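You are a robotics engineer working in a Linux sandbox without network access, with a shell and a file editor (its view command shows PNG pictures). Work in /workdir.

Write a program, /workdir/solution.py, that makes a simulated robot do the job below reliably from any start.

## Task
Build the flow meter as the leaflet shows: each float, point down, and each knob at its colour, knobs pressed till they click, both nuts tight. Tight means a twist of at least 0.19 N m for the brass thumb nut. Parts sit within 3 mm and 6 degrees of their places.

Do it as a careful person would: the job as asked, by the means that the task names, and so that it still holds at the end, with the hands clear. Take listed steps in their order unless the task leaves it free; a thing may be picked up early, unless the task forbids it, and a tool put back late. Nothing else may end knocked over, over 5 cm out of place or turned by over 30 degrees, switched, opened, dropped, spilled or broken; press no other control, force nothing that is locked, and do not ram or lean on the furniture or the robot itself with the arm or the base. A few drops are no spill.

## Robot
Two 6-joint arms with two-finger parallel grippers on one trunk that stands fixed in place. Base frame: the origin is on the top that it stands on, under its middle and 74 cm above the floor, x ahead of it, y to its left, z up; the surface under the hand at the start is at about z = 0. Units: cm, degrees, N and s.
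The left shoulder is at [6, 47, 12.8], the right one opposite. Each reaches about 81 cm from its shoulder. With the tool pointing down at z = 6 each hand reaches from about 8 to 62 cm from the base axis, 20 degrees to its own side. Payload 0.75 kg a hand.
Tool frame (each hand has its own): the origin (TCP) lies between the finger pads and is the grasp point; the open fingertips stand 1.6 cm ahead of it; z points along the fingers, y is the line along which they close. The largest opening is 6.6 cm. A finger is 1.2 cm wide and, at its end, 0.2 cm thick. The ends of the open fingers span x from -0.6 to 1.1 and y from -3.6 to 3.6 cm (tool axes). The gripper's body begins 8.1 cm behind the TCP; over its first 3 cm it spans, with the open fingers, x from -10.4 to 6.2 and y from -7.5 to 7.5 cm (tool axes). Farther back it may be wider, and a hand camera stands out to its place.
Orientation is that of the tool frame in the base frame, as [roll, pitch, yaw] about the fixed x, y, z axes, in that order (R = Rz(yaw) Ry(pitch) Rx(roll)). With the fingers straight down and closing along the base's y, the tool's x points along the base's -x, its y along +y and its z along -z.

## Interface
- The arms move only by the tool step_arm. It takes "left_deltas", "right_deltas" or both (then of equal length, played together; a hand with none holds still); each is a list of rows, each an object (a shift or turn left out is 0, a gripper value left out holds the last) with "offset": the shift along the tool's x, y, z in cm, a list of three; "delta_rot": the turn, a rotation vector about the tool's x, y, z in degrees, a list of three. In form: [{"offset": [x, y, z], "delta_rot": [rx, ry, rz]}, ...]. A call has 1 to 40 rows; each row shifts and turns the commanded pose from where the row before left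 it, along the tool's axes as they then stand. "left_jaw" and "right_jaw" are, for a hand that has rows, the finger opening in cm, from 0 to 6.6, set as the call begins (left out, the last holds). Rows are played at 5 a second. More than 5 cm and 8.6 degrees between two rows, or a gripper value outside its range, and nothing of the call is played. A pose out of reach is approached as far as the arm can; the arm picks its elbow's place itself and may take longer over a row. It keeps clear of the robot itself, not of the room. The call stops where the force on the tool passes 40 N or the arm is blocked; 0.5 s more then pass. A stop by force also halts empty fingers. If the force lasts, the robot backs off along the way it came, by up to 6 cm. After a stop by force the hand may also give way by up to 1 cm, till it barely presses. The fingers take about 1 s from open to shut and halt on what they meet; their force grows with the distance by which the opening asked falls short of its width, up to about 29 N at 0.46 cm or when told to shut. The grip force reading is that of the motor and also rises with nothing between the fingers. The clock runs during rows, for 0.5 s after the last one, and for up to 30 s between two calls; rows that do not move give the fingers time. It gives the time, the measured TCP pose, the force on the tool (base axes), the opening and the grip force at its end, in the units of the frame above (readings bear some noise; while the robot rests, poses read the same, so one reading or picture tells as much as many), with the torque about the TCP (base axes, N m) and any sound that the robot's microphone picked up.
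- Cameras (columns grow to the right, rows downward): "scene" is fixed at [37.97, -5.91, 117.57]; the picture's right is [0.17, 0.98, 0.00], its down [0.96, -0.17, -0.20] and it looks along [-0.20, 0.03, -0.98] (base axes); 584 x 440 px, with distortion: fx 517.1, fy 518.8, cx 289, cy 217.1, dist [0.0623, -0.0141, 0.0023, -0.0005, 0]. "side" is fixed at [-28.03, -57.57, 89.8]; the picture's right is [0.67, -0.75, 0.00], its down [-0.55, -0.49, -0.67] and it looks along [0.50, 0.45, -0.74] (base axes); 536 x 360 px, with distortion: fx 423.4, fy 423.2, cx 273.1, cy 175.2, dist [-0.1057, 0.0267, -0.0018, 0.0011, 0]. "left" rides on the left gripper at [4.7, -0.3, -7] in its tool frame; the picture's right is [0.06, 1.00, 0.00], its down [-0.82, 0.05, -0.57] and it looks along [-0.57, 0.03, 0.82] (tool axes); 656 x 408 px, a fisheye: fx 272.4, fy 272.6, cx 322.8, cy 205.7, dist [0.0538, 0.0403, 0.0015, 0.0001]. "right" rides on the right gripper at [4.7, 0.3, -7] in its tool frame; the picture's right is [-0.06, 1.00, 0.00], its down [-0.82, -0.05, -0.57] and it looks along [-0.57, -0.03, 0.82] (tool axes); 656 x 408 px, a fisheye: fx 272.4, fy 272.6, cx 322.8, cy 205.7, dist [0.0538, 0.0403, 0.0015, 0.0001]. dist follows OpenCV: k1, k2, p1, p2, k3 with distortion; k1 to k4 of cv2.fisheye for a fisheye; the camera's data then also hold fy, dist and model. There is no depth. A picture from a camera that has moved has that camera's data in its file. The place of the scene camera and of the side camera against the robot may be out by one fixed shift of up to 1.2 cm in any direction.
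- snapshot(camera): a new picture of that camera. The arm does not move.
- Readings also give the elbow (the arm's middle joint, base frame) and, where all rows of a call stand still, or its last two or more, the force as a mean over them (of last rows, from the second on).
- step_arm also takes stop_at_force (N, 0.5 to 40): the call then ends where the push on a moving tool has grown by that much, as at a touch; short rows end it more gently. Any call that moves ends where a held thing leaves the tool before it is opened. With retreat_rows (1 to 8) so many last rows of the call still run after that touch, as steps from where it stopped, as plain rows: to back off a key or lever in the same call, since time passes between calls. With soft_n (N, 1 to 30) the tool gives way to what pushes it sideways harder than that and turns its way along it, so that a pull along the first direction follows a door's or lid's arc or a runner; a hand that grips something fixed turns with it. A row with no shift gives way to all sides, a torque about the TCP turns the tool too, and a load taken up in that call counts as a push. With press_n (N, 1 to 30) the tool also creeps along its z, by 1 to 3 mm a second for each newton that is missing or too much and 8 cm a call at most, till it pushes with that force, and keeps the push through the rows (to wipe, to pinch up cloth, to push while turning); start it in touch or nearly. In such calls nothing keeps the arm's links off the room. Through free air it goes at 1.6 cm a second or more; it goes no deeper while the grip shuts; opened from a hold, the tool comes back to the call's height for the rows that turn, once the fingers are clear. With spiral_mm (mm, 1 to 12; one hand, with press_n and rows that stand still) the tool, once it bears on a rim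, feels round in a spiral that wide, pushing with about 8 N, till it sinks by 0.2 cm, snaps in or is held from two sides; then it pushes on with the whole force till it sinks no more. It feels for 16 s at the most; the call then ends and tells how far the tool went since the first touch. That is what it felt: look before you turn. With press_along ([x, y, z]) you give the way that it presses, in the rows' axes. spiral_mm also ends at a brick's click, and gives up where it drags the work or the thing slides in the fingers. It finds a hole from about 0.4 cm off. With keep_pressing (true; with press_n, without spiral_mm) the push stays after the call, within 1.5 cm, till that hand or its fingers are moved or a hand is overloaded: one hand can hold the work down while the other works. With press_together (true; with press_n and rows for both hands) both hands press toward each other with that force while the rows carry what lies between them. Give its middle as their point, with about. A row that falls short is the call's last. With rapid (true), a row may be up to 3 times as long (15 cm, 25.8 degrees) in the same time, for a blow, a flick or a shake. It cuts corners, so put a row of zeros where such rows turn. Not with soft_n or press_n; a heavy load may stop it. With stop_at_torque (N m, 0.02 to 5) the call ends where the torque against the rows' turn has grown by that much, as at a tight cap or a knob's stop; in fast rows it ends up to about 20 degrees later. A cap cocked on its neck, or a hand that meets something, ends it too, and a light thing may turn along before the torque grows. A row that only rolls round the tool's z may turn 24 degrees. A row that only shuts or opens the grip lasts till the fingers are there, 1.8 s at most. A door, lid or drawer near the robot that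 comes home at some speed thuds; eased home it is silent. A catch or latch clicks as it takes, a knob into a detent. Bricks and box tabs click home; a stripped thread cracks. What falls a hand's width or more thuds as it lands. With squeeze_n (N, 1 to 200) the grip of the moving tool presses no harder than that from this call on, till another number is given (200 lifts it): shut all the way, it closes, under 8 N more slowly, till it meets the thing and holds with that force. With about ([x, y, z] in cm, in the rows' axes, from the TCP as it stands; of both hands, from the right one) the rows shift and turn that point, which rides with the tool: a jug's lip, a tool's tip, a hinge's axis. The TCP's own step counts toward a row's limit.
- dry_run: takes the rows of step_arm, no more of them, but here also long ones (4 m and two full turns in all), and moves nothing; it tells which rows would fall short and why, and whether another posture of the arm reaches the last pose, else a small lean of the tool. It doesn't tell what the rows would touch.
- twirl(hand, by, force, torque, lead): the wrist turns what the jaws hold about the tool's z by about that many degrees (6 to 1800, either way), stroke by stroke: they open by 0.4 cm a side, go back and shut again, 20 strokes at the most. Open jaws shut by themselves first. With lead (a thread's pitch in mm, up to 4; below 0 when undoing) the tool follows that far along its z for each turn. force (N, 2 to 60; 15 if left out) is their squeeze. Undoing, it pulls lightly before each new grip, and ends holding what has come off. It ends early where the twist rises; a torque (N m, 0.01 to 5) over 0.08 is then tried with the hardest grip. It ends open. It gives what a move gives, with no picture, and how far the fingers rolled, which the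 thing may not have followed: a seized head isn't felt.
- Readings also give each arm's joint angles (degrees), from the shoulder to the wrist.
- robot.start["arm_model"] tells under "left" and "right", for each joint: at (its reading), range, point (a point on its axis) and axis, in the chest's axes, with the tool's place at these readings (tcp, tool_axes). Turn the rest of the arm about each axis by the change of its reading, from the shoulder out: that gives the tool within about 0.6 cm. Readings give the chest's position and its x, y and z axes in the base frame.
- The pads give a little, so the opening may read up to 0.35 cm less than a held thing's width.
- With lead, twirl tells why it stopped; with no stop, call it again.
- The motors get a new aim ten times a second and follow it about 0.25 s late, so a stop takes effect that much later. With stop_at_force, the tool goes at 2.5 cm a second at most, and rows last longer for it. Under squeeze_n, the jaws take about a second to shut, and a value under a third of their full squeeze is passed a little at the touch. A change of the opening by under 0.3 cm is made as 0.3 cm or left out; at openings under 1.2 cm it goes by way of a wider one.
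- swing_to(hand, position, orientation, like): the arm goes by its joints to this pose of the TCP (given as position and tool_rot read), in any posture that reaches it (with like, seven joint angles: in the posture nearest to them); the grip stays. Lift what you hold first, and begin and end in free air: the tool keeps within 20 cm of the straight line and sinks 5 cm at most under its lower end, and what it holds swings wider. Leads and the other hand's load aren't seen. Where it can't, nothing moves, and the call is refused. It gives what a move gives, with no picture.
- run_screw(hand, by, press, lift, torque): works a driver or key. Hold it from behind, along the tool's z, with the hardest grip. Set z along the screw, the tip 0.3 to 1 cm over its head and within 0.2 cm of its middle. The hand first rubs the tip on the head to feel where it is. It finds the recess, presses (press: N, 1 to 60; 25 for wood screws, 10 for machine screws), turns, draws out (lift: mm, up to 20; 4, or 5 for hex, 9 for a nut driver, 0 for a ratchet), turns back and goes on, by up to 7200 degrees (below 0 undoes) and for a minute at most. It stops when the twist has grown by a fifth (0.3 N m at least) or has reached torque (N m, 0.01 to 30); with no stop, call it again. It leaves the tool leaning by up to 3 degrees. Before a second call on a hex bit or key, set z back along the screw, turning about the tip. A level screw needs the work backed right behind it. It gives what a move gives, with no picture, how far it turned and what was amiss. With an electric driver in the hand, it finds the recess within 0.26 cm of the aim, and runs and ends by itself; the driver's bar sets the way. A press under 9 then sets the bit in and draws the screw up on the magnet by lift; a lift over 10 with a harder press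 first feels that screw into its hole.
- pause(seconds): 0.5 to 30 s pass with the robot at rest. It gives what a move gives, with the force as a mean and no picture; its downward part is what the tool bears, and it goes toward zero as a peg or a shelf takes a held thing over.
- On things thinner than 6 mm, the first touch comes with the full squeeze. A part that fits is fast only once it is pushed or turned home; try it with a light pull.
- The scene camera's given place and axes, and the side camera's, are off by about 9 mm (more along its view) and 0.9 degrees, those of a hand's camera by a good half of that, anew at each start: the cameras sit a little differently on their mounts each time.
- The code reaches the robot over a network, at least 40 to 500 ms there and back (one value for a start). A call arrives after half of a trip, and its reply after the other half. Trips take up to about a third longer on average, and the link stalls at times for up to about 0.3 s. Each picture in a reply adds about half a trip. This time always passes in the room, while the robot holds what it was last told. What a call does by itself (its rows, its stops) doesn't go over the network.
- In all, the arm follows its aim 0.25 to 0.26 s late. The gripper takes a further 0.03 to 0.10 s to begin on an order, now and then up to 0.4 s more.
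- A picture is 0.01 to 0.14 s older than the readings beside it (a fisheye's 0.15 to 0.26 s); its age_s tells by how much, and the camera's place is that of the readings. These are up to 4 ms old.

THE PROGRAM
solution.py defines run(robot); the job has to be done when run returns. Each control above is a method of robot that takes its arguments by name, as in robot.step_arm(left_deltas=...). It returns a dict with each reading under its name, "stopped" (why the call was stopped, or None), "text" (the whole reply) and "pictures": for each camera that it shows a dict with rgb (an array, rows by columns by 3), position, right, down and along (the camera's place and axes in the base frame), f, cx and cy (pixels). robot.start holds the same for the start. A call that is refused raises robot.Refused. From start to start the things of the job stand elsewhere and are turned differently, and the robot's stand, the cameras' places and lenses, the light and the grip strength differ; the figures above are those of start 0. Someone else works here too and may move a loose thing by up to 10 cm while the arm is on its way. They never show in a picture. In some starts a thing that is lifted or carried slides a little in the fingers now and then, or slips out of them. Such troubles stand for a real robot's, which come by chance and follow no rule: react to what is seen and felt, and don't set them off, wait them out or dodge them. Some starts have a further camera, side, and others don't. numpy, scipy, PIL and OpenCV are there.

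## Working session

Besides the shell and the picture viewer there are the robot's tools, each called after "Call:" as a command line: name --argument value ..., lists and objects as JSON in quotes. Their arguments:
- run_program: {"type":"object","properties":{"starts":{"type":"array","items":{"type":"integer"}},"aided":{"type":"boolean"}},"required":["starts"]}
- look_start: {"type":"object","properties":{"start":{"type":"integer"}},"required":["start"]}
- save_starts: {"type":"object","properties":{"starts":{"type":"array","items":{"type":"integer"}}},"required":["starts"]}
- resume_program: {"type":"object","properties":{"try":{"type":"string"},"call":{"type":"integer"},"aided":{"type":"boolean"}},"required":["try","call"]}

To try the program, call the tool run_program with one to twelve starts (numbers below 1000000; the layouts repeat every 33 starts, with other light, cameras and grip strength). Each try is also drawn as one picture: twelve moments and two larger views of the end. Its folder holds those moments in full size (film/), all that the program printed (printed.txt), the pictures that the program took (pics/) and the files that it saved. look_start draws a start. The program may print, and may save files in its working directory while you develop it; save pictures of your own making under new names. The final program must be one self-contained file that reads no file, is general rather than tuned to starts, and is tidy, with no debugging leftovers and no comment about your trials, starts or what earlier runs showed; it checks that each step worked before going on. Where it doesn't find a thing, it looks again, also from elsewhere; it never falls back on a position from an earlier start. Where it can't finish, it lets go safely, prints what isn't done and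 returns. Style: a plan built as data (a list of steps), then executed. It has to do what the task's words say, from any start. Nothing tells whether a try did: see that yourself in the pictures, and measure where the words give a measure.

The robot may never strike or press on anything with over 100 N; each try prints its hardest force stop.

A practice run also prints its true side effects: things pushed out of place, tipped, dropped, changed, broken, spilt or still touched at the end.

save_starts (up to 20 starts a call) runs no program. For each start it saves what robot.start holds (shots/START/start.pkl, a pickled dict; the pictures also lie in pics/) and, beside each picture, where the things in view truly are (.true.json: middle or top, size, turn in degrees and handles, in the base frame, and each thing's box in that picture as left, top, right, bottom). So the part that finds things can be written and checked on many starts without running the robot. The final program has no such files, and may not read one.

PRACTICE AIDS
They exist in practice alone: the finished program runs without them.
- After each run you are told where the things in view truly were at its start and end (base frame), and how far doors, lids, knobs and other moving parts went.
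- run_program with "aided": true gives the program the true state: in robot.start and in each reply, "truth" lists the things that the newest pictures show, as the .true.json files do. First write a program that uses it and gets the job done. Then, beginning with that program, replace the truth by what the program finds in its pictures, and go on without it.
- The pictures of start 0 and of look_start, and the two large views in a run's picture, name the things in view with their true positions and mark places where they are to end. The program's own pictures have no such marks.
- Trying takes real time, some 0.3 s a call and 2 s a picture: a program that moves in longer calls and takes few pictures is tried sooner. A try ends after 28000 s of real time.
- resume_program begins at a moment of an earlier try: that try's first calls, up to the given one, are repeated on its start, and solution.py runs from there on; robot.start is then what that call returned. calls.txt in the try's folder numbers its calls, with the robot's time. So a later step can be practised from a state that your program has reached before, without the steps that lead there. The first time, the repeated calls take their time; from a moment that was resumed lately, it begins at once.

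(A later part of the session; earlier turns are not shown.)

```bash
cd /workdir && cat src/80_skills.py
```

```text
# ---------------------------------------------------------------- seeing parts from the hand

@dataclass
class Load:
    """A held part, its pose in the tool's frame, and the opening at which it is held."""
    part: Thing
    pose: np.ndarray
    width: float


def rack_of(bench, part):
    return next(rack for rack in bench.things if any(shape is part.shape for shape, _ in RACKED.get(rack.shape, ())))


def move_rack(bench, rack, where):
    for part in bench.things:
        if part.state == "racked" and rack_of(bench, part) is rack:
            part.pose = where @ inverse(rack.pose) @ part.pose
    rack.pose = where


def locate(bench, view, part, shift, least):
    """A resting part's pose as one picture shows it. One that stands in a rack is located by the rack."""
    hiders = solids_of(bench.standing(part))
    if part.state == "racked":
        rack = rack_of(bench, part)
        spread = play_of((shift, shift, 0.05), (0.1, 0.1, 1))
        found = fit(rack.shape, rack.pose, [view], spread, solids_of(bench.standing(rack)), 300)
        log(f"  rack {found.support:.2f}/{found.count:.0f} {twist_of(inverse(rack.pose) @ found.pose)}")
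        if found.support > 0.55:
            move_rack(bench, rack, found.pose)
            found = fit(part.shape, part.pose, [view], play_of((0.05, 0.05, 0.03), 1), hiders)
            log(f"  {part.shape.name} {found.support:.2f}/{found.count:.0f} {twist_of(inverse(part.pose) @ found.pose)}")
            return found.pose if found.count else part.pose
    found = fit(part.shape, part.pose, [view], resting_play(part.shape, part.pose, shift, 3), hiders, 300)
    log(f"  {part.shape.name} {found.support:.2f}/{found.count:.0f} {twist_of(inverse(part.pose) @ found.pose)}", part, found.pose)
    if found.support < least * part.shape.clarity:
        raise Lost(f"the {part.shape.name} is not where it was")
    return found.pose if found.support > 0.4 * part.shape.clarity else part.pose


def check_way_round(bench, view, part):
    """Makes sure that a small part, whose ends look much alike from afar, is not taken by its foot for its top."""
    hiders = solids_of(bench.standing(part))
    as_thought, reversed_ = (fit(part.shape, where, [view], resting_play(part.shape, where, 0.3, 4), hiders, 600)
                             for where in (part.pose, part.shape.flipped(part.pose)))
    log(f"  way round {as_thought.support:.2f}/{as_thought.count:.0f} {reversed_.support:.2f}/{reversed_.count:.0f} {reversed_.evidence - as_thought.evidence:.1f}")
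    if reversed_.evidence > as_thought.evidence + 2:
        part.pose = reversed_.pose
        raise Trouble(f"the {part.shape.name} is the other way round")


def centred(shape, grip):
    """A part's pose in the tool's frame once the pads have set it straight between them."""
    across = unit(Y - grip[:3, 2] * grip[1, 2]) if shape.is_round else grip[:3, 0] * np.sign(grip[1, 0])
    straight = pose(PAD, turn(np.cross(across, Y), np.degrees(1))) @ pose(-PAD) @ grip
    return shifted(straight, -straight[1, 3] * Y)


def swung_by(grip, angle):
    return pose(PAD, turn(Y, angle)) @ pose(-PAD) @ grip


def sight_load(bench, view, arm):
    """Corrects the held part's pose in the tool's frame; it may have slid down or swung between the pads."""
    load, hiders = arm.load, solids_of(bench.standing())
    feel_load(arm)
    if load.part.shape is PLATE:  # seen edge on, it shows neither slide nor swing
        return
    down = unit(-view.tool[2, :3] * [1, 0, 1])
    plumb = pose(PAD, np.array([np.cross(Y, down), Y, down]).T)
    shape = replace(STOPPER, paint=ANY) if load.part.shape is STOPPER else load.part.shape  # dark in the hand's shadow

    def fitted(slid, swung, along=0.25, swing=3.0):
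        grip = shifted(swung_by(load.pose, swung), slid * down)
        spread = play_of((0.08, 0.04, along), (0.3, swing, 0.3), inverse(grip) @ plumb)
        return fit(shape, view.tool @ grip, [view], spread, hiders, 500)

    near = fitted(0, 0, 0.06, 1.5)
    far = best_of(fitted(slid, 0) for slid in (-0.5, 0, 0.5, 1, 1.5))
    if max(near.support, far.support) < 0.5:
        far = best_of([far, *(fitted(slid, swung, 0.3, 4) for slid in (0, 0.8) for swung in range(-60, 61, 10))])
    for found in (near, far):
        log(f"  load {found.support:.2f}/{found.count:.0f} {twist_of(inverse(view.tool @ plumb) @ found.pose @ inverse(load.pose) @ plumb)} w {arm.opening}", load.part, found.pose)
    found = far if far.score > near.score + 0.1 else near
    if found.support > min(0.45, 0.2 + 2 * near.support):
        load.pose = inverse(view.tool) @ found.pose


def has_slipped(arm):
    return arm.opening < 0.3 * arm.load.width


def feel_load(arm):
    if has_slipped(arm):
        raise Lost(f"the {arm.load.part.shape.name} has slipped out of the fingers")


def sight_meter_again(bench, view):
    """The correction that takes the meter to where this picture shows it."""
    hiders = solids_of([*bench.standing(bench.meter), *bench.held(*bench.arms)])
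    found = fit(METER, bench.meter.pose, [view], play_of(0.12 if view.arm.load else 0.25, 0.3), hiders, 300)
    log(f"  meter {found.support:.2f}/{found.count:.0f} {twist_of(inverse(bench.meter.pose) @ found.pose)}")
    return found.pose @ inverse(bench.meter.pose) if found.support > 0.5 else pose()


# ---------------------------------------------------------------- picking and placing

TIP = np.array([0.2, 0, FINGERTIP])


def raised(arm, tool, height):
    """Joint angles for a tool pose lifted by a height."""
    q = arm.joints_for(shifted(tool, height * Z))
    if arm.leeway(q) < 0:
        raise Trouble(f"the {arm.side} arm can't reach")
    return q


def rise(bench, arm, least=1.0):
    """Lifts the hand till it is clear, with what it holds or with the fingers shut; near its foot, outward too."""
    outward = unit((arm.pose[:3, 3] - arm.shoulder) * [1, 1, 0]) * (room_at_foot(arm, arm.joints) < 0)
    tools = pose(np.arange(least, 16, 0.5)[:, None] * (Z + 0.4 * outward)) @ arm.pose
    q = arm.joints_for(tools)
    balls = np.vstack([bench.balls(arm), hand_balls(arm.opening if arm.load else 0)])
    gaps = np.where(arm.leeway(q) > 2, bench.space(arm, balls, added=[bench.unseen]).clearance(q), -9)
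    if gaps.max() > -9:
        enough = min(gaps.max() - 0.01, 2.0 if arm.load else 1.0)
        arm.slide(tools[np.argmax(gaps > enough)], learn=0)


def draw_from_foot(arm):
    """Draws a part that reaches into the drum round the arm's foot out of it, where it would catch on the way up."""
    balls = filling(arm.load.part.shape, arm.pose @ arm.load.pose)
    away = (balls[:, :3] - arm.shoulder) * [1, 1, 0]
    within = DRUM_RADIUS + balls[:, 3] - norm(away, axis=1)
    if within.max() > 1:
        arm.slide(shifted(arm.pose, within.max() * unit(away[within.argmax()]) + 0.6 * Z), step=0.4)


def pick(bench, move):
    part, arm = move.part, move.arm
    part.pose = move.start
    bench.travel(arm, raised(arm, part.pose @ inverse(move.grip), LIFT), jaw=move.opening)
    view = bench.look(arm)
    located = locate(bench, view, part, 0.3, 0.45)
    if part.shape in LOOSE and part.shape is not STOPPER:
        check_way_round(bench, view, part)
    part.pose = located
    goal = part.pose @ inverse(move.grip)
    arm.slide(shifted(goal, 1.5 * Z))
    arm.settle(shifted(goal, 1.5 * Z), 0.2)
    arm.slide(goal, step=0.4)
    arm.settle(goal, 0.12)
    part.pose = locate(bench, bench.look(arm), part, 0.15, 0.2)
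    arm.grip(0)
    log(f"  grip off {twist_of(inverse(move.grip) @ inverse(arm.pose) @ part.pose)} width {arm.opening} force {arm.reply[arm.side + '_gripper_force']}")
    if arm.opening < 0.12:
        part.state = "missing"
        raise Lost(f"the grip missed the {part.shape.name}")
    part.state, arm.load = "held", Load(part, centred(part.shape, inverse(arm.pose) @ part.pose), arm.opening)
    draw_from_foot(arm)
    arm.slide(shifted(arm.pose, LIFT * Z))
    sight_load(bench, bench.look(arm), arm)
    if bench.space(arm, bench.balls(arm)).clearance(arm.joints[None])[0] < 0.3:
        rise(bench, arm)


def height_over(arm, goal):
    """How far the held part is above a pose."""
    return (arm.pose @ arm.load.pose)[2, 3] - goal[2, 3]


def over(arm, goal, height):
    """The tool's pose that holds the part at a height above a pose."""
    return shifted(goal, height * Z) @ inverse(arm.load.pose)


def suited(bench, arm, place):
    """The place, turned as suits the present grip best."""
    part = arm.load.part
    costs = put_costs(bench, arm, part, place, arm.load.pose[None])[0]
    if not np.isfinite(costs).any():
        raise Trouble(f"the {part.shape.name} is held awkwardly")
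    return replace(place, pose=alike(part.shape, place.pose)[costs.argmin()])


def line_up(bench, arm, place):
    """Brings the held part down over its place by stages; gives the place as the hand's camera sees it."""
    bench.travel(arm, raised(arm, over(arm, place.pose, 0), place.entry + 2.5))
    for height in (1.0, 0.3):
        view, grip = bench.look(arm), arm.load.pose
        sight_load(bench, view, arm)
        if norm(twist_of(inverse(grip) @ arm.load.pose) / [0.3, 0.3, 0.3, 4, 4, 4]) > 1:
            return line_up(bench, arm, suited(bench, arm, place))
        goal = (sight_meter_again(bench, view) if place.entry else pose()) @ place.pose
        arm.slide(over(arm, goal, place.entry + height), step=0.4)
    return goal


def bear_down(arm, goal, height, force=2.5):
    """Lowers the held part to a height over a pose with a light force (N); tells whether it got there."""
    for _ in range(5):
        above = height_over(arm, goal) - height
        if above > 0:
            arm.push(-force * Z, arm.load.pose[:3, 3], -min(above + 0.05, 0.3) * Z)
            report(arm, goal, f"borne {force}")
        if height_over(arm, goal) - height > above - 0.06:
            break
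    return height_over(arm, goal) < height


def enter(bench, arm, goal, entry):
    """Sets the part's foot into or over what takes it."""
    depth = min(entry, 0.75)
    for attempt in range(6):
        arm.settle(over(arm, goal, entry + 0.25), 0.06, arm.load.pose[:3, 3])
        report(arm, goal, "settled")
        arm.slide(over(arm, goal, entry - depth), step=0.3, learn=0)
        report(arm, goal, "plunged")
        if not bear_down(arm, goal, entry - 0.6 * depth) and attempt % 3 == 2:
            arm.send([arm.command], press_n=8, spiral_mm=3)
            report(arm, goal, "spiral")
        if height_over(arm, goal) < entry - 0.6 * depth and norm((arm.pose @ arm.load.pose - goal)[:2, 3]) < 0.7:
            return
        arm.slide(over(arm, goal, entry + 0.8), learn=0)
        sight_load(bench, bench.look(arm), arm)
    raise Trouble(f"the {arm.load.part.shape.name} does not go in")


def bring_home(bench, arm, goal):
    """Takes the part the last of the way down to its seat."""
    if not bear_down(arm, goal, 0.1) and not bear_down(arm, goal, 0.25, 6):
        arm.push(-1 * Z, arm.load.pose[:3, 3])
    if abs(height_over(arm, goal)) > 0.45:
        sight_load(bench, bench.look(arm), arm)
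    if height_over(arm, goal) > 0.45:
        raise Trouble(f"the {arm.load.part.shape.name} does not come to rest on its seat")


def let_go(arm, where, state, aside=(0, 0, 0)):
    feel_load(arm)
    part, arm.load = arm.load.part, None
    part.pose, part.state = where, state
    step = arm.joints_for(shifted(arm.pose, aside)) - arm.joints
    arm.play([arm.corrected(arm.command) + step + SLACK * np.clip(step / 0.1, -1, 1)], release_opening(part.shape))


def set_down(bench, arm, place):
    """Stands or lays the held part on the mat."""
    goal = line_up(bench, arm, place)
    arm.settle(over(arm, goal, 0.25), 0.15)
    arm.slide(over(arm, goal, -0.05), step=0.2, learn=0)
    bear_down(arm, goal, -0.1, 1.5)
    report(arm, goal, "down")
    let_go(arm, goal, "loose")
    rise(bench, arm)


def insert(bench, arm, step, place):
    goal = line_up(bench, arm, place)
    enter(bench, arm, goal, place.entry)
    if height_over(arm, goal) > 0.6:
        arm.slide(over(arm, goal, 0.1), learn=0)
        report(arm, goal, "lowered")
    if not step.fall and height_over(arm, goal) > 0.2:
        bring_home(bench, arm, goal)
    report(arm, goal, "release")
    let_go(arm, goal @ inverse(place.pose) @ step.seat_in(bench.meter), "released", place.aside)
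    rise(bench, arm)


def report(arm, seat, what):
    heard = [line for line in arm.reply["text"].splitlines() if line.startswith(("heard", "the ", "stopped"))]
    rel = twist_of(inverse(seat) @ arm.pose @ arm.load.pose)[:5] if arm.load else apply(inverse(seat) @ arm.pose, TIP)
    log(f"  {what} {rel} F {arm.reply[arm.side + '_contact_force']} {arm.opening} {heard or ''}")


# ---------------------------------------------------------------- the backing plate

def post_witness(bench, witness, where):
    """Sends a free hand to where its camera has the back of the plate at this pose, or else its face, in view."""
    options = postures_facing(witness, apply(where, 2.5 * Z), np.arange(0, 61, 10.0), np.arange(18, 34, 3.0))
    space = bench.space(witness, hand_balls(0), added=[Thing(PLATE, where), bench.unseen])
    options = options[space.clearance(options) > 2.8]
    if not len(options):
        raise Trouble("the free hand can't get a view of the slot")
    rays = (inverse(bench.meter.pose) @ witness.tool_at(options) @ witness.mount)[:, :3, 3] - (SLOT_X, 0, DECK)
    back, up = unit(rays[:, :2])[:, 0], unit(rays)[:, 2]
    costs = (np.abs(np.maximum(back, -0.5 * back) - 0.68) + np.abs(up - 0.52) + norm(rays, axis=1) / 100
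             + np.abs(options[:, 3]) / 500)
    bench.travel(witness, *options[np.argsort(costs)[:12]], jaw=0)
    log(f"  witness {len(options)} {witness.joints} ray {(inverse(bench.meter.pose) @ witness.pose @ witness.mount)[:3, 3] - (SLOT_X, 0, DECK)}")


def sight_plate(bench, arm, skew):
    """Corrects the held plate's pose by the other hand's camera, to which the meter seems moved by skew."""
    view = bench.look(bench.other(arm))
    feel_load(arm)
    guess, hiders = skew @ arm.pose @ arm.load.pose, solids_of(bench.standing())
    spread = play_of((0.1, 0.1, 0.3), (2.5, 0.4, 0.4), pose(apply(inverse(arm.load.pose), PAD)))
    near, far = (fit(PLATE, shifted(guess, -slid * Z), [view], spread, hiders, 1500) for slid in (0, 0.9))
    found = far if far.score > near.score + 0.05 else near
    log(f"  plate {found.support:.2f}/{found.count:.0f} {twist_of(inverse(guess) @ found.pose)}", arm.load.part, inverse(skew) @ found.pose)
    if found.support > 0.4:
        arm.load.pose = inverse(skew @ arm.pose) @ found.pose


def left_corner(bench, arm):
    """The held plate's lower left corner in the meter's frame."""
    corners = apply(inverse(bench.meter.pose) @ arm.pose @ arm.load.pose, [(0, -7, 0), (0, 7, 0)])
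    return corners[corners[:, 1].argmax()]


def slot_in(bench, arm, step, place):
    """Sets the slanted plate's low corner into the slot and draws it to the slot's end, so that the rest falls in."""
    back, left = bench.meter.pose[:3, :2].T
    bench.travel(arm, raised(arm, over(arm, place.pose, 0), place.entry + 2.5))
    post_witness(bench, bench.other(arm), place.pose)
    skew = sight_meter_again(bench, bench.look(bench.other(arm)))
    for behind, short in ((0, 0.35), (0, 0.35), (-0.1, 0.5), (0.1, 0.5), (-0.2, 0.35), (0.2, 0.35)):
        start = shifted(place.pose, behind * back - short * left)
        sight_plate(bench, arm, skew)
        arm.slide(over(arm, start, place.entry + 0.5), step=0.4)
        sight_plate(bench, arm, skew)
        arm.settle(over(arm, start, place.entry + 0.25), 0.06, arm.load.pose[:3, 3])
        log(f"  settled {left_corner(bench, arm)}")
        arm.slide(over(arm, start, -0.15), step=0.3, learn=0)
        log(f"  plunged {left_corner(bench, arm)}")
        for _ in range(3):
            corner = apply(inverse(arm.pose) @ bench.meter.pose, left_corner(bench, arm))
            arm.push(1.5 * left - 2.5 * Z, corner, 0.15 * left - 0.2 * Z)
            log(f"  drawn {left_corner(bench, arm)}")
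        sight_plate(bench, arm, skew)
        _, along, height = left_corner(bench, arm)
        log(f"  seen {left_corner(bench, arm)}")
        if height < DECK - 0.45 and 6.7 < along < 7.3:
            break
        arm.slide(shifted(arm.pose, 1.8 * Z), learn=0)
    else:
        raise Trouble("the backing plate does not go into its slot")
    let_go(arm, step.seat_in(bench.meter), "released", place.aside)
    rise(bench, arm)


def leans_back(bench, arm, plate):
    post_witness(bench, arm, plate.pose)
    view = bench.look(arm)
    seat = sight_meter_again(bench, view) @ plate.pose
    spread, hiders = play_of((0.05, 0.08, 0.05), (0.3, 1, 0.3)), solids_of(bench.standing(plate))
    found = best_of(fit(PLATE, seat @ pose(R=turn(Y, lean)), [view], spread, hiders, 400) for lean in (0, 3))
    log(f"  lean {found.support:.2f}/{found.count:.0f} {twist_of(inverse(seat) @ found.pose)}", plate, plate.pose @ inverse(seat) @ found.pose)
    return found.support > 0.4 and twist_of(inverse(seat) @ found.pose)[4] > 1.5


def nudge(bench, arm, plate, depth):
    """Brings the shut fingertips from behind to a depth within where the plate's back is when it stands upright."""
    back, balls = plate.pose[:3, 0], hand_balls(0)
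    yaw, lean, roll, y = grid(np.arange(105, 256, 15), np.arange(30, 71, 10), np.arange(0, 360, 15), (-5.5, 0, 5.5))
    tools = plate.pose @ pose(X + y[:, None] * Y + 7 * Z, downward(yaw, lean) @ turn(Z, roll)) @ pose(-TIP)
    gaps = (solids_of([plate]).distance(apply(tools, balls[:, :3]), 9.0) - balls[:, 3]).min(1)
    tools = (pose(-(gaps + depth)[:, None] * back) @ tools)[gaps > 0.52]
    q = arm.joints_for(np.array([shifted(tools, 1.5 * back), tools]))
    room = bench.space(arm, balls, [plate]).clearance(np.where(arm.leeway(q)[..., None] > 4, q, np.nan)).min(0)
    best = np.argmax(np.minimum(room, 0.8) - np.nan_to_num(np.abs(q[0, :, 3:]) @ [1, 0, 0.3]) / 300)
    if room[best] < 0.2:
        raise Trouble("no hand can get at the backing plate")
    bench.travel(arm, q[0, best], jaw=0)
    for away in (0.8, 0.4, 0):
        arm.slide(shifted(tools[best], away * back), step=0.2)
    log(f"  nudge room {room[best]:.2f} {q[0, best]} {(arm.pose - tools[best])[:3, 3]} {apply(inverse(plate.pose) @ arm.pose, TIP)}")
    arm.slide(shifted(tools[best], 2 * back))


def stand_upright(bench, plate):
    """Looks whether the plate has come to lean back in its slot, and if so tips it forward."""
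    arm = min(bench.arms, key=lambda arm: norm(arm.shoulder - plate.middle))
    bench.park(bench.other(arm))
    for depth in (0.0, 0.15, 0.3, 0.45):
        if not leans_back(bench, arm, plate):
            return
        nudge(bench, arm, plate, depth)
    raise Trouble("the backing plate leans back in its slot")


# ---------------------------------------------------------------- pressing knobs and tightening nuts

def hand_over(bench, part, height, opening, leans):
    """The arm, and its joint angles, that best put the fingertips at a height on a placed part's axis."""
    grips = pose(FINGERTIP * Z) @ inverse(pose(height * Z, downward(0, leans)))
    costs = np.array([hold_costs(bench, arm, part, Place(part.pose), grips, opening, 2.5) for arm in bench.arms])
    if not np.isfinite(costs).any():
        raise Trouble(f"no hand can get at the {part.shape.name}")
    k, g, s = np.unravel_index(costs.argmin(), costs.shape)
    bench.park(bench.other(bench.arms[k]))
    return bench.arms[k], alike(part.shape, part.pose)[s] @ inverse(grips[g])


def click(bench, knob):
    """Presses a knob with the shut fingertips till it is heard to click."""
    arm, tool = hand_over(bench, knob, knob.shape.height + 0.6, 0, np.arange(-45, 46, 7.5))
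    tool = shifted(tool, apply(tool, FINGERTIP * Z) - apply(tool, TIP))
    bench.travel(arm, raised(arm, tool, 1.2), jaw=0)
    arm.settle(tool, 0.15, TIP)
    arm.sounds.clear()
    for force in (6, 16, 22, 26, 30, 34, 38, 42):
        arm.push(-force * Z, TIP, -0.5 * Z * (force < 10))
        report(arm, knob.pose, f"press {force}")
        if arm.sounds:
            break
    rise(bench, arm)
    if not arm.sounds:
        raise Trouble(f"the {knob.shape.name} does not click")


STROKE = 140  # to either side of the wrist's middle
PITCH = 0.1
BEARING_TWIST, TIGHT_TWIST, AIMED_TWIST = 0.08, 0.19, 0.24  # N m


def tighten(bench, nut):
    """Runs a nut down its rod in strokes of the wrist, and goes on in small steps once it bears."""
    arm, tool = hand_over(bench, nut, 0.75, pick_opening(NUT), [0])
    tool = arm.tool_at(arm.joints_for(tool) * (1 - ROLL) - STROKE * ROLL)
    bench.travel(arm, raised(arm, tool, 2.5), jaw=pick_opening(NUT))
    seen = sight_nut(bench, arm, nut)
    tool[:2, 3] = seen[:2]
    arm.slide(tool, step=0.4)
    free_turn = 360 * (seen[2] - nut.pose[2, 3] - 0.13) / PITCH
    frictions, twists, bearing_grips = [0.09] * 3, [0.0] * 3, 0
    for _ in range(16):
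        arm.settle(tool, 0.08)
        arm.grip(0)
        small_steps = 0
        if free_turn > 2 * STROKE:
            frictions.append(arm.roll(2 * STROKE))
            free_turn -= 2 * STROKE
        while arm.joints[5] < STROKE - 5 and small_steps < 10 and sorted(twists)[-3] < AIMED_TWIST:
            bearing = max(twists[-4:]) > BEARING_TWIST
            small_steps += bearing
            twists.append(arm.roll(min(5 if bearing else 35, STROKE - arm.joints[5])) - np.median(frictions))
        arm.grip(pick_opening(NUT))
        log(f"  stroke {arm.joints[5]:.0f} {frictions[3:]} {np.round(twists[-14:], 2)} {apply(inverse(nut.pose) @ arm.pose, FINGERTIP * Z)}")
        bearing_grips += small_steps > 6
        if sorted(twists)[-3] >= AIMED_TWIST or bearing_grips == 5:
            break
        arm.roll(-STROKE - arm.joints[5])
    rise(bench, arm, 2.0)
    if sight_nut(bench, arm, nut)[2] > nut.pose[2, 3] + 0.2 or sorted(twists)[-3] < TIGHT_TWIST:
        raise Trouble("a nut does not come tight")


def sight_nut(bench, arm, nut):
    guess = shifted(nut.pose, 0.3 * Z)
    found = fit(NUT, guess, [bench.look(arm)], play_of((0.12, 0.12, 0.35), 0.5), solids_of(bench.standing(nut)), 600)
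    log(f"  nut {found.support:.2f}/{found.count:.0f} {found.pose[:3, 3] - nut.pose[:3, 3]}", nut, found.pose)
    if found.support < 0.4:
        nut.state = "loose"
        raise Lost("a nut is not on its rod")
    return found.pose[:3, 3]
```

```bash
cd /workdir && cat src/90_plan.py src/95_run.py; head -c 1200 runs/039_start357/calls.txt; ls runs/039_start357/film runs/039_start357/pics | head -40
```

```text
# ---------------------------------------------------------------- the plan

@dataclass
class Step:
    """A part, its seat in the meter's frame, and the skills that put it there and finish it.

    The part first meets the meter at entry above its seat. If fall is given,
    it is let go that much above the seat, turned by slant, while the hand
    steps back by aside. Till it is finished it may stand proud of its seat.
    """
    shape: Shape
    seat: tuple
    entry: float
    put: Callable = insert
    finish: Callable = None
    fall: float = 0.0
    slant: tuple = (0, 0, 0)
    aside: float = 0.0
    proud: float = 0.0

    def seat_in(self, meter):
        return meter.pose @ pose(self.seat)

    def is_seated(self, part, meter):
        off = part.middle - apply(self.seat_in(meter), self.shape.middle)
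        return part.shape is self.shape and tilt_of(part.pose) < 5 and norm(off[:2]) < 0.38 and off[2] < 0.35 + self.proud

    def place(self, meter):
        release = meter.pose @ pose(np.add(self.seat, self.fall * Z), turn(np.array(self.slant)))
        return Place(release, self.entry - self.fall, self.aside * meter.pose[:3, 0])


TUBE_FOOT = DECK - 1.5
TUBE_TOP = TUBE_FOOT + TUBE.height
PLATE_SEAT = (SLOT_X, 0, DECK - 1.1)
BAR_FOOT = DECK + SLEEVE.height - 0.1
NUT_FOOT = BAR_FOOT + BAR.height

PLAN = (
    [Step(KNOBS[colour], (KNOB_X, y, DECK - 0.6), 1.1, finish=click, proud=0.6) for colour, y in COLOUR_Y.items()]
    + [Step(SLEEVE, (0, y, DECK - 0.05), ROD_TOP - DECK + 0.05, fall=0.3) for y in (ROD_Y, -ROD_Y)]
    + [Step(TUBE, (0, y, TUBE_FOOT), 1.5) for y in COLOUR_Y.values()]
    + [Step(FLOATS[colour], (0, y, TUBE_FOOT), TUBE.height, fall=8.0) for colour, y in COLOUR_Y.items()]
    + [Step(STOPPER, (0, y, TUBE_TOP - 0.88), 0.88) for y in COLOUR_Y.values()]
    + [Step(PLATE, PLATE_SEAT, 2.2, put=slot_in, fall=1.45, slant=(-9, 1.5, 0), aside=0.25)]
    + [Step(BAR, (0, 0, BAR_FOOT), ROD_TOP - BAR_FOOT)]
    + [Step(NUT, (0, y, NUT_FOOT), ROD_TOP - NUT_FOOT, finish=tighten, fall=0.6, proud=0.6)
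       for y in (ROD_Y, -ROD_Y)]
    + [Step(PLATE, PLATE_SEAT, 2.2, finish=stand_upright)])


# ---------------------------------------------------------------- carrying out the plan

ATTEMPTS = 9


def fetch(bench, shape, place, whim):
    """Takes a part into a hand that can bring it to its place; gives that arm."""
    for _ in range(5):
        parts = [part for part in bench.things if part.shape is shape and part.state in ("loose", "racked")]
        if not parts:
            raise Lost(f"no {shape.name} is to be seen")
        in_the_way = [part for part in parts if norm((part.pose - place.pose)[:2, 3]) < 1.5]
        move = choose_move(bench, in_the_way or parts, place, whim)
        log(f"{shape.name} {move.arm.side} cost {move.cost:.1f} final {move.is_final} lean {180 - tilt_of(move.start @ inverse(move.grip)):.0f} {180 - tilt_of(move.place.pose @ inverse(move.grip)):.0f} at {move.part.middle} opening {move.opening:.1f}")
        pick(bench, move)
        if move.is_final:
            return move.arm
        set_down(bench, move.arm, move.place)
    raise Trouble(f"no good grip on the {shape.name} is found")


def looks_at(bench, arm, part):
    """Pictures of a placed part, one at a time: from where the hand is, then from the meter's front or back."""
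    yield bench.look(bench.other(arm) if part.shape is PLATE else arm)
    postures = postures_round(bench, arm, part.middle, 8)
    for q in sorted(postures, key=lambda q: -abs((inverse(bench.meter.pose) @ arm.tool_at(q) @ arm.mount)[0, 3] - SLOT_X))[:3]:
        bench.travel(arm, q)
        yield bench.look(arm)


def misplacements_of(part):
    """The poses in which the plate stays if it misses its slot's end: on both corners, or with one of them in the slot."""
    return [part.pose @ pose((0, side * along, rise), turn(X, side * slant)) for side in (1, -1) for along in (0.5, 1.3, 2.1, 2.9)
            for rise, slant in ((1.1, 0), (0.55, 4.5))] if part.shape is PLATE else []


def check_seat(bench, arm, step, part):
    hiders = solids_of([thing for thing in bench.standing(part) if thing.shape is not TUBE])
    spread = play_of((0.1, 0.1, 0.3), 1.5) if part.shape.is_round else play_of((0.1, 0.25, 0.3), (2.5, 1.5, 1))
    best = UNSEEN
    for view in looks_at(bench, arm, part):
        found = best_of(fit(part.shape, where, [view], spread, hiders, 600) for where in (part.pose, *misplacements_of(part)))
        log(f"  seat {found.support:.2f}/{found.count:.0f} {twist_of(inverse(part.pose) @ found.pose)}", part, found.pose)
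        if found.support > (0.3 if part.shape.is_clear else 0.42) and found.count > 6:
            if step.is_seated(Thing(part.shape, found.pose), bench.meter):
                part.state = "placed"
                return
            best = best_of([best, found])
    if best.count:
        part.pose, part.state = best.pose, "loose"
        raise Trouble(f"the {part.shape.name} does not sit in its place")
    part.state = "missing"
    raise Lost(f"the {part.shape.name} is not to be seen in its place")


def clear_hands(bench):
    """Lifts both hands clear after a mishap; tells whether one has lost what it held."""
    dropped = False
    for arm in bench.arms:
        arm.rest()
        if arm.load and has_slipped(arm):
            part = arm.load.part
            part.pose, part.state, arm.load, dropped = arm.pose @ arm.load.pose, "missing", None, True
        if not arm.load and 0.12 < arm.opening and arm.jaw == 0:
            arm.grip(arm.opening + 1)
        rise(bench, arm, 0.5)
    return dropped


def put_aside(bench, arm):
    """Sets what the hand holds down on the mat."""
    part = arm.load.part
    for stop in stops_for(bench, part, False) + stops_for(bench, part, True):
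        if np.isfinite(put_costs(bench, arm, part, stop, arm.load.pose[None])).any():
            return set_down(bench, arm, suited(bench, arm, stop))
    raise Trouble(f"there is no room to put the {part.shape.name} down")


def recover(bench, step, mishap, attempt):
    """Gets ready for another attempt at a step; gives its part if that has found its seat by itself."""
    if clear_hands(bench) or isinstance(mishap, Lost):
        look_again(bench, attempt, [(step.shape, step.seat_in(bench.meter))])
        for part in bench.things:
            if part.state == "loose" and step.is_seated(part, bench.meter):
                part.pose, part.state = step.seat_in(bench.meter), "placed"
                return part
    for arm in bench.arms:
        if arm.load and step.shape is not PLATE:
            costs = put_costs(bench, arm, arm.load.part, step.place(bench.meter), arm.load.pose[None])
            if attempt % 3 == 0 or costs.min() > 4 * EASY:
                put_aside(bench, arm)
    return None


def carry_out(bench, step):
    place, mishap = step.place(bench.meter), None
    part = next((part for part in bench.things if part.state == "placed" and step.is_seated(part, bench.meter)), None)
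    for attempt in range(ATTEMPTS):
        try:
            if mishap:
                part = recover(bench, step, mishap, attempt) or part
            if part is None or part.state not in ("released", "placed"):
                arm = next((arm for arm in bench.arms if arm.load), None) or fetch(bench, step.shape, place, 2 * attempt)
                part = arm.load.part
                step.put(bench, arm, step, suited(bench, arm, place))
            if part.state == "released":
                check_seat(bench, arm, step, part)
            if step.finish:
                step.finish(bench, part)
            return
        except (Trouble, bench.robot.Refused) as trouble:
            print(f"{step.shape.name}: {trouble}")
            log(f"TROUBLE {step.shape.name}: {trouble}")
            mishap = trouble
    raise Trouble(mishap)


def get_to_know(bench):
    for attempt in range(3):
        try:
            return explore(bench, attempt)
        except (Trouble, bench.robot.Refused) as trouble:
            print(f"survey: {trouble}")
    raise Trouble("the table could not be surveyed")


def withdraw(bench, arm):
    """Leaves the hand empty and out of the way."""
    for _ in range(3):
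        try:
            if arm.load:
                clear_hands(bench)
            if arm.load:
                put_aside(bench, arm)
            rise(bench, arm, 0.5)
            return bench.park(arm)
        except (Trouble, bench.robot.Refused) as trouble:
            print(f"withdrawing: {trouble}")


def run(robot):
    bench, left = Bench(robot), list(PLAN)
    try:
        get_to_know(bench)
        while left:
            carry_out(bench, left[0])
            left.pop(0)
    except Trouble as trouble:
        print(f"Stopped, because {trouble}. Not done: {', '.join(step.shape.name for step in left)}.")
    for arm in bench.arms:
        withdraw(bench, arm)
1 4.4 s step_arm
2 9.3 s step_arm
3 18.1 s step_arm
4 21.9 s step_arm
5 23.1 s pause
6 23.2 s snapshot
7 27.4 s step_arm
8 28.5 s pause
9 28.6 s snapshot
10 37.4 s step_arm
11 38.2 s step_arm
12 39.4 s pause
13 39.5 s snapshot
14 41.5 s step_arm
15 42.6 s pause
16 42.8 s snapshot
17 45.5 s step_arm
18 46.6 s pause
19 46.8 s snapshot
20 48.7 s step_arm
21 49.9 s pause
22 50.0 s snapshot
23 52.5 s step_arm
24 53.7 s pause
25 53.9 s snapshot
26 56.0 s step_arm
27 57.1 s pause
28 57.3 s snapshot
29 60.0 s step_arm
30 61.2 s pause
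31 61.3 s snapshot
32 64.5 s step_arm
33 65.7 s pause
34 65.8 s snapshot
35 77.4 s step_arm
36 79.5 s step_arm
37 80.6 s pause
38 80.7 s snapshot
39 84.7 s step_arm
40 85.9 s pause
41 86.0 s snapshot
42 94.4 s step_arm
43 95.6 s pause
44 95.7 s snapshot
45 100.5 s step_arm
46 101.6 s pause
47 101.8 s snapshot
48 108.3 s step_arm
49 109.5 s pause
50 109.6 s snapshot
51 113.6 s step_arm
52 114.7 s pause
53 114.9 s snapshot
54 123.9 s step_arm
55 127.7 s step_arm
56 136.4 s step_arm
57 140.2 s step_arm
58 141.4 s pause
59 141.6 s snapshot
60 145.7 s step_arm
61 146.8 s pause
62 146.9 s snapshot
63 155.8 s step_arm
64 156.7 s step_arm
65 157.8 s pause
66 158.0 s sruns/039_start357/film:
00_0s.png
01_54s.png
02_115s.png
03_174s.png
04_308s.png
05_478s.png
06_738s.png
07_966s.png
08_1196s.png
09_1401s.png
10_1733s.png
11_2059s.png

runs/039_start357/pics:
000_left.json
000_left.png
000_right.json
000_right.png
000_scene.json
000_scene.png
000_side.json
000_side.png
008_left.json
008_left.png
013_left.json
013_left.png
018_left.json
018_left.png
022_left.json
022_left.png
025_left.json
025_left.png
029_left.json
029_left.png
032_left.json
032_left.png
036_left.json
036_left.png
040_left.json
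```

```bash
cd /workdir && python3 - <<'E'
import glob,re,cv2,numpy as np
r='runs/039_start357'
calls=[l.split() for l in open(r+'/calls.txt')]
snaps=[(int(c[0]),float(c[1])) for c in calls if c[3]=='snapshot']
pics=sorted([p for p in glob.glob(r+'/pics/*.png') if not p.split('/')[-1].startswith('000')],key=lambda p:int(p.split('/')[-1].split('_')[0]))
print(len(snaps),len(pics))
sel=[(s,p) for s,p in zip(snaps,pics) if 540<s[1]<750]
print([(s,p.split('/')[-1]) for s,p in sel])
ims=[cv2.putText(cv2.resize(cv2.imread(p),(394,245),interpolation=cv2.INTER_AREA),'%d %.0fs %s'%(s[0],s[1],p.split('/')[-1][:-4]),(5,235),0,.5,(0,255,255)) for s,p in sel]
while len(ims)%5: ims.append(0*ims[0])
cv2.imwrite('tmp/o.png',np.vstack([np.hstack(ims[i:i+5]) for i in range(0,len(ims),5)]))
E
```

```text
267 267
[((284, 540.7), '324_right.png'), ((287, 543.7), '327_right.png'), ((297, 558.6), '337_right.png'), ((302, 569.8), '343_left.png'), ((306, 574.6), '347_left.png'), ((310, 579.4), '351_left.png'), ((313, 588.9), '354_left.png'), ((316, 592.0), '357_left.png'), ((325, 603.9), '367_left.png'), ((329, 609.6), '371_left.png'), ((333, 614.1), '375_left.png'), ((337, 618.6), '379_left.png'), ((340, 627.8), '382_left.png'), ((343, 631.0), '386_left.png'), ((357, 650.1), '400_left.png'), ((361, 656.3), '404_left.png'), ((366, 662.1), '410_left.png'), ((370, 666.7), '414_left.png'), ((373, 676.8), '417_left.png'), ((376, 679.8), '420_left.png'), ((384, 690.5), '428_left.png'), ((388, 696.8), '432_left.png'), ((392, 704.4), '437_left.png'), ((396, 709.2), '441_left.png'), ((400, 713.8), '445_left.png'), ((403, 719.2), '448_left.png'), ((406, 722.2), '451_left.png'), ((416, 733.4), '461_left.png'), ((420, 739.5), '466_left.png'), ((424, 744.3), '470_left.png'), ((428, 748.9), '474_left.png')]
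```

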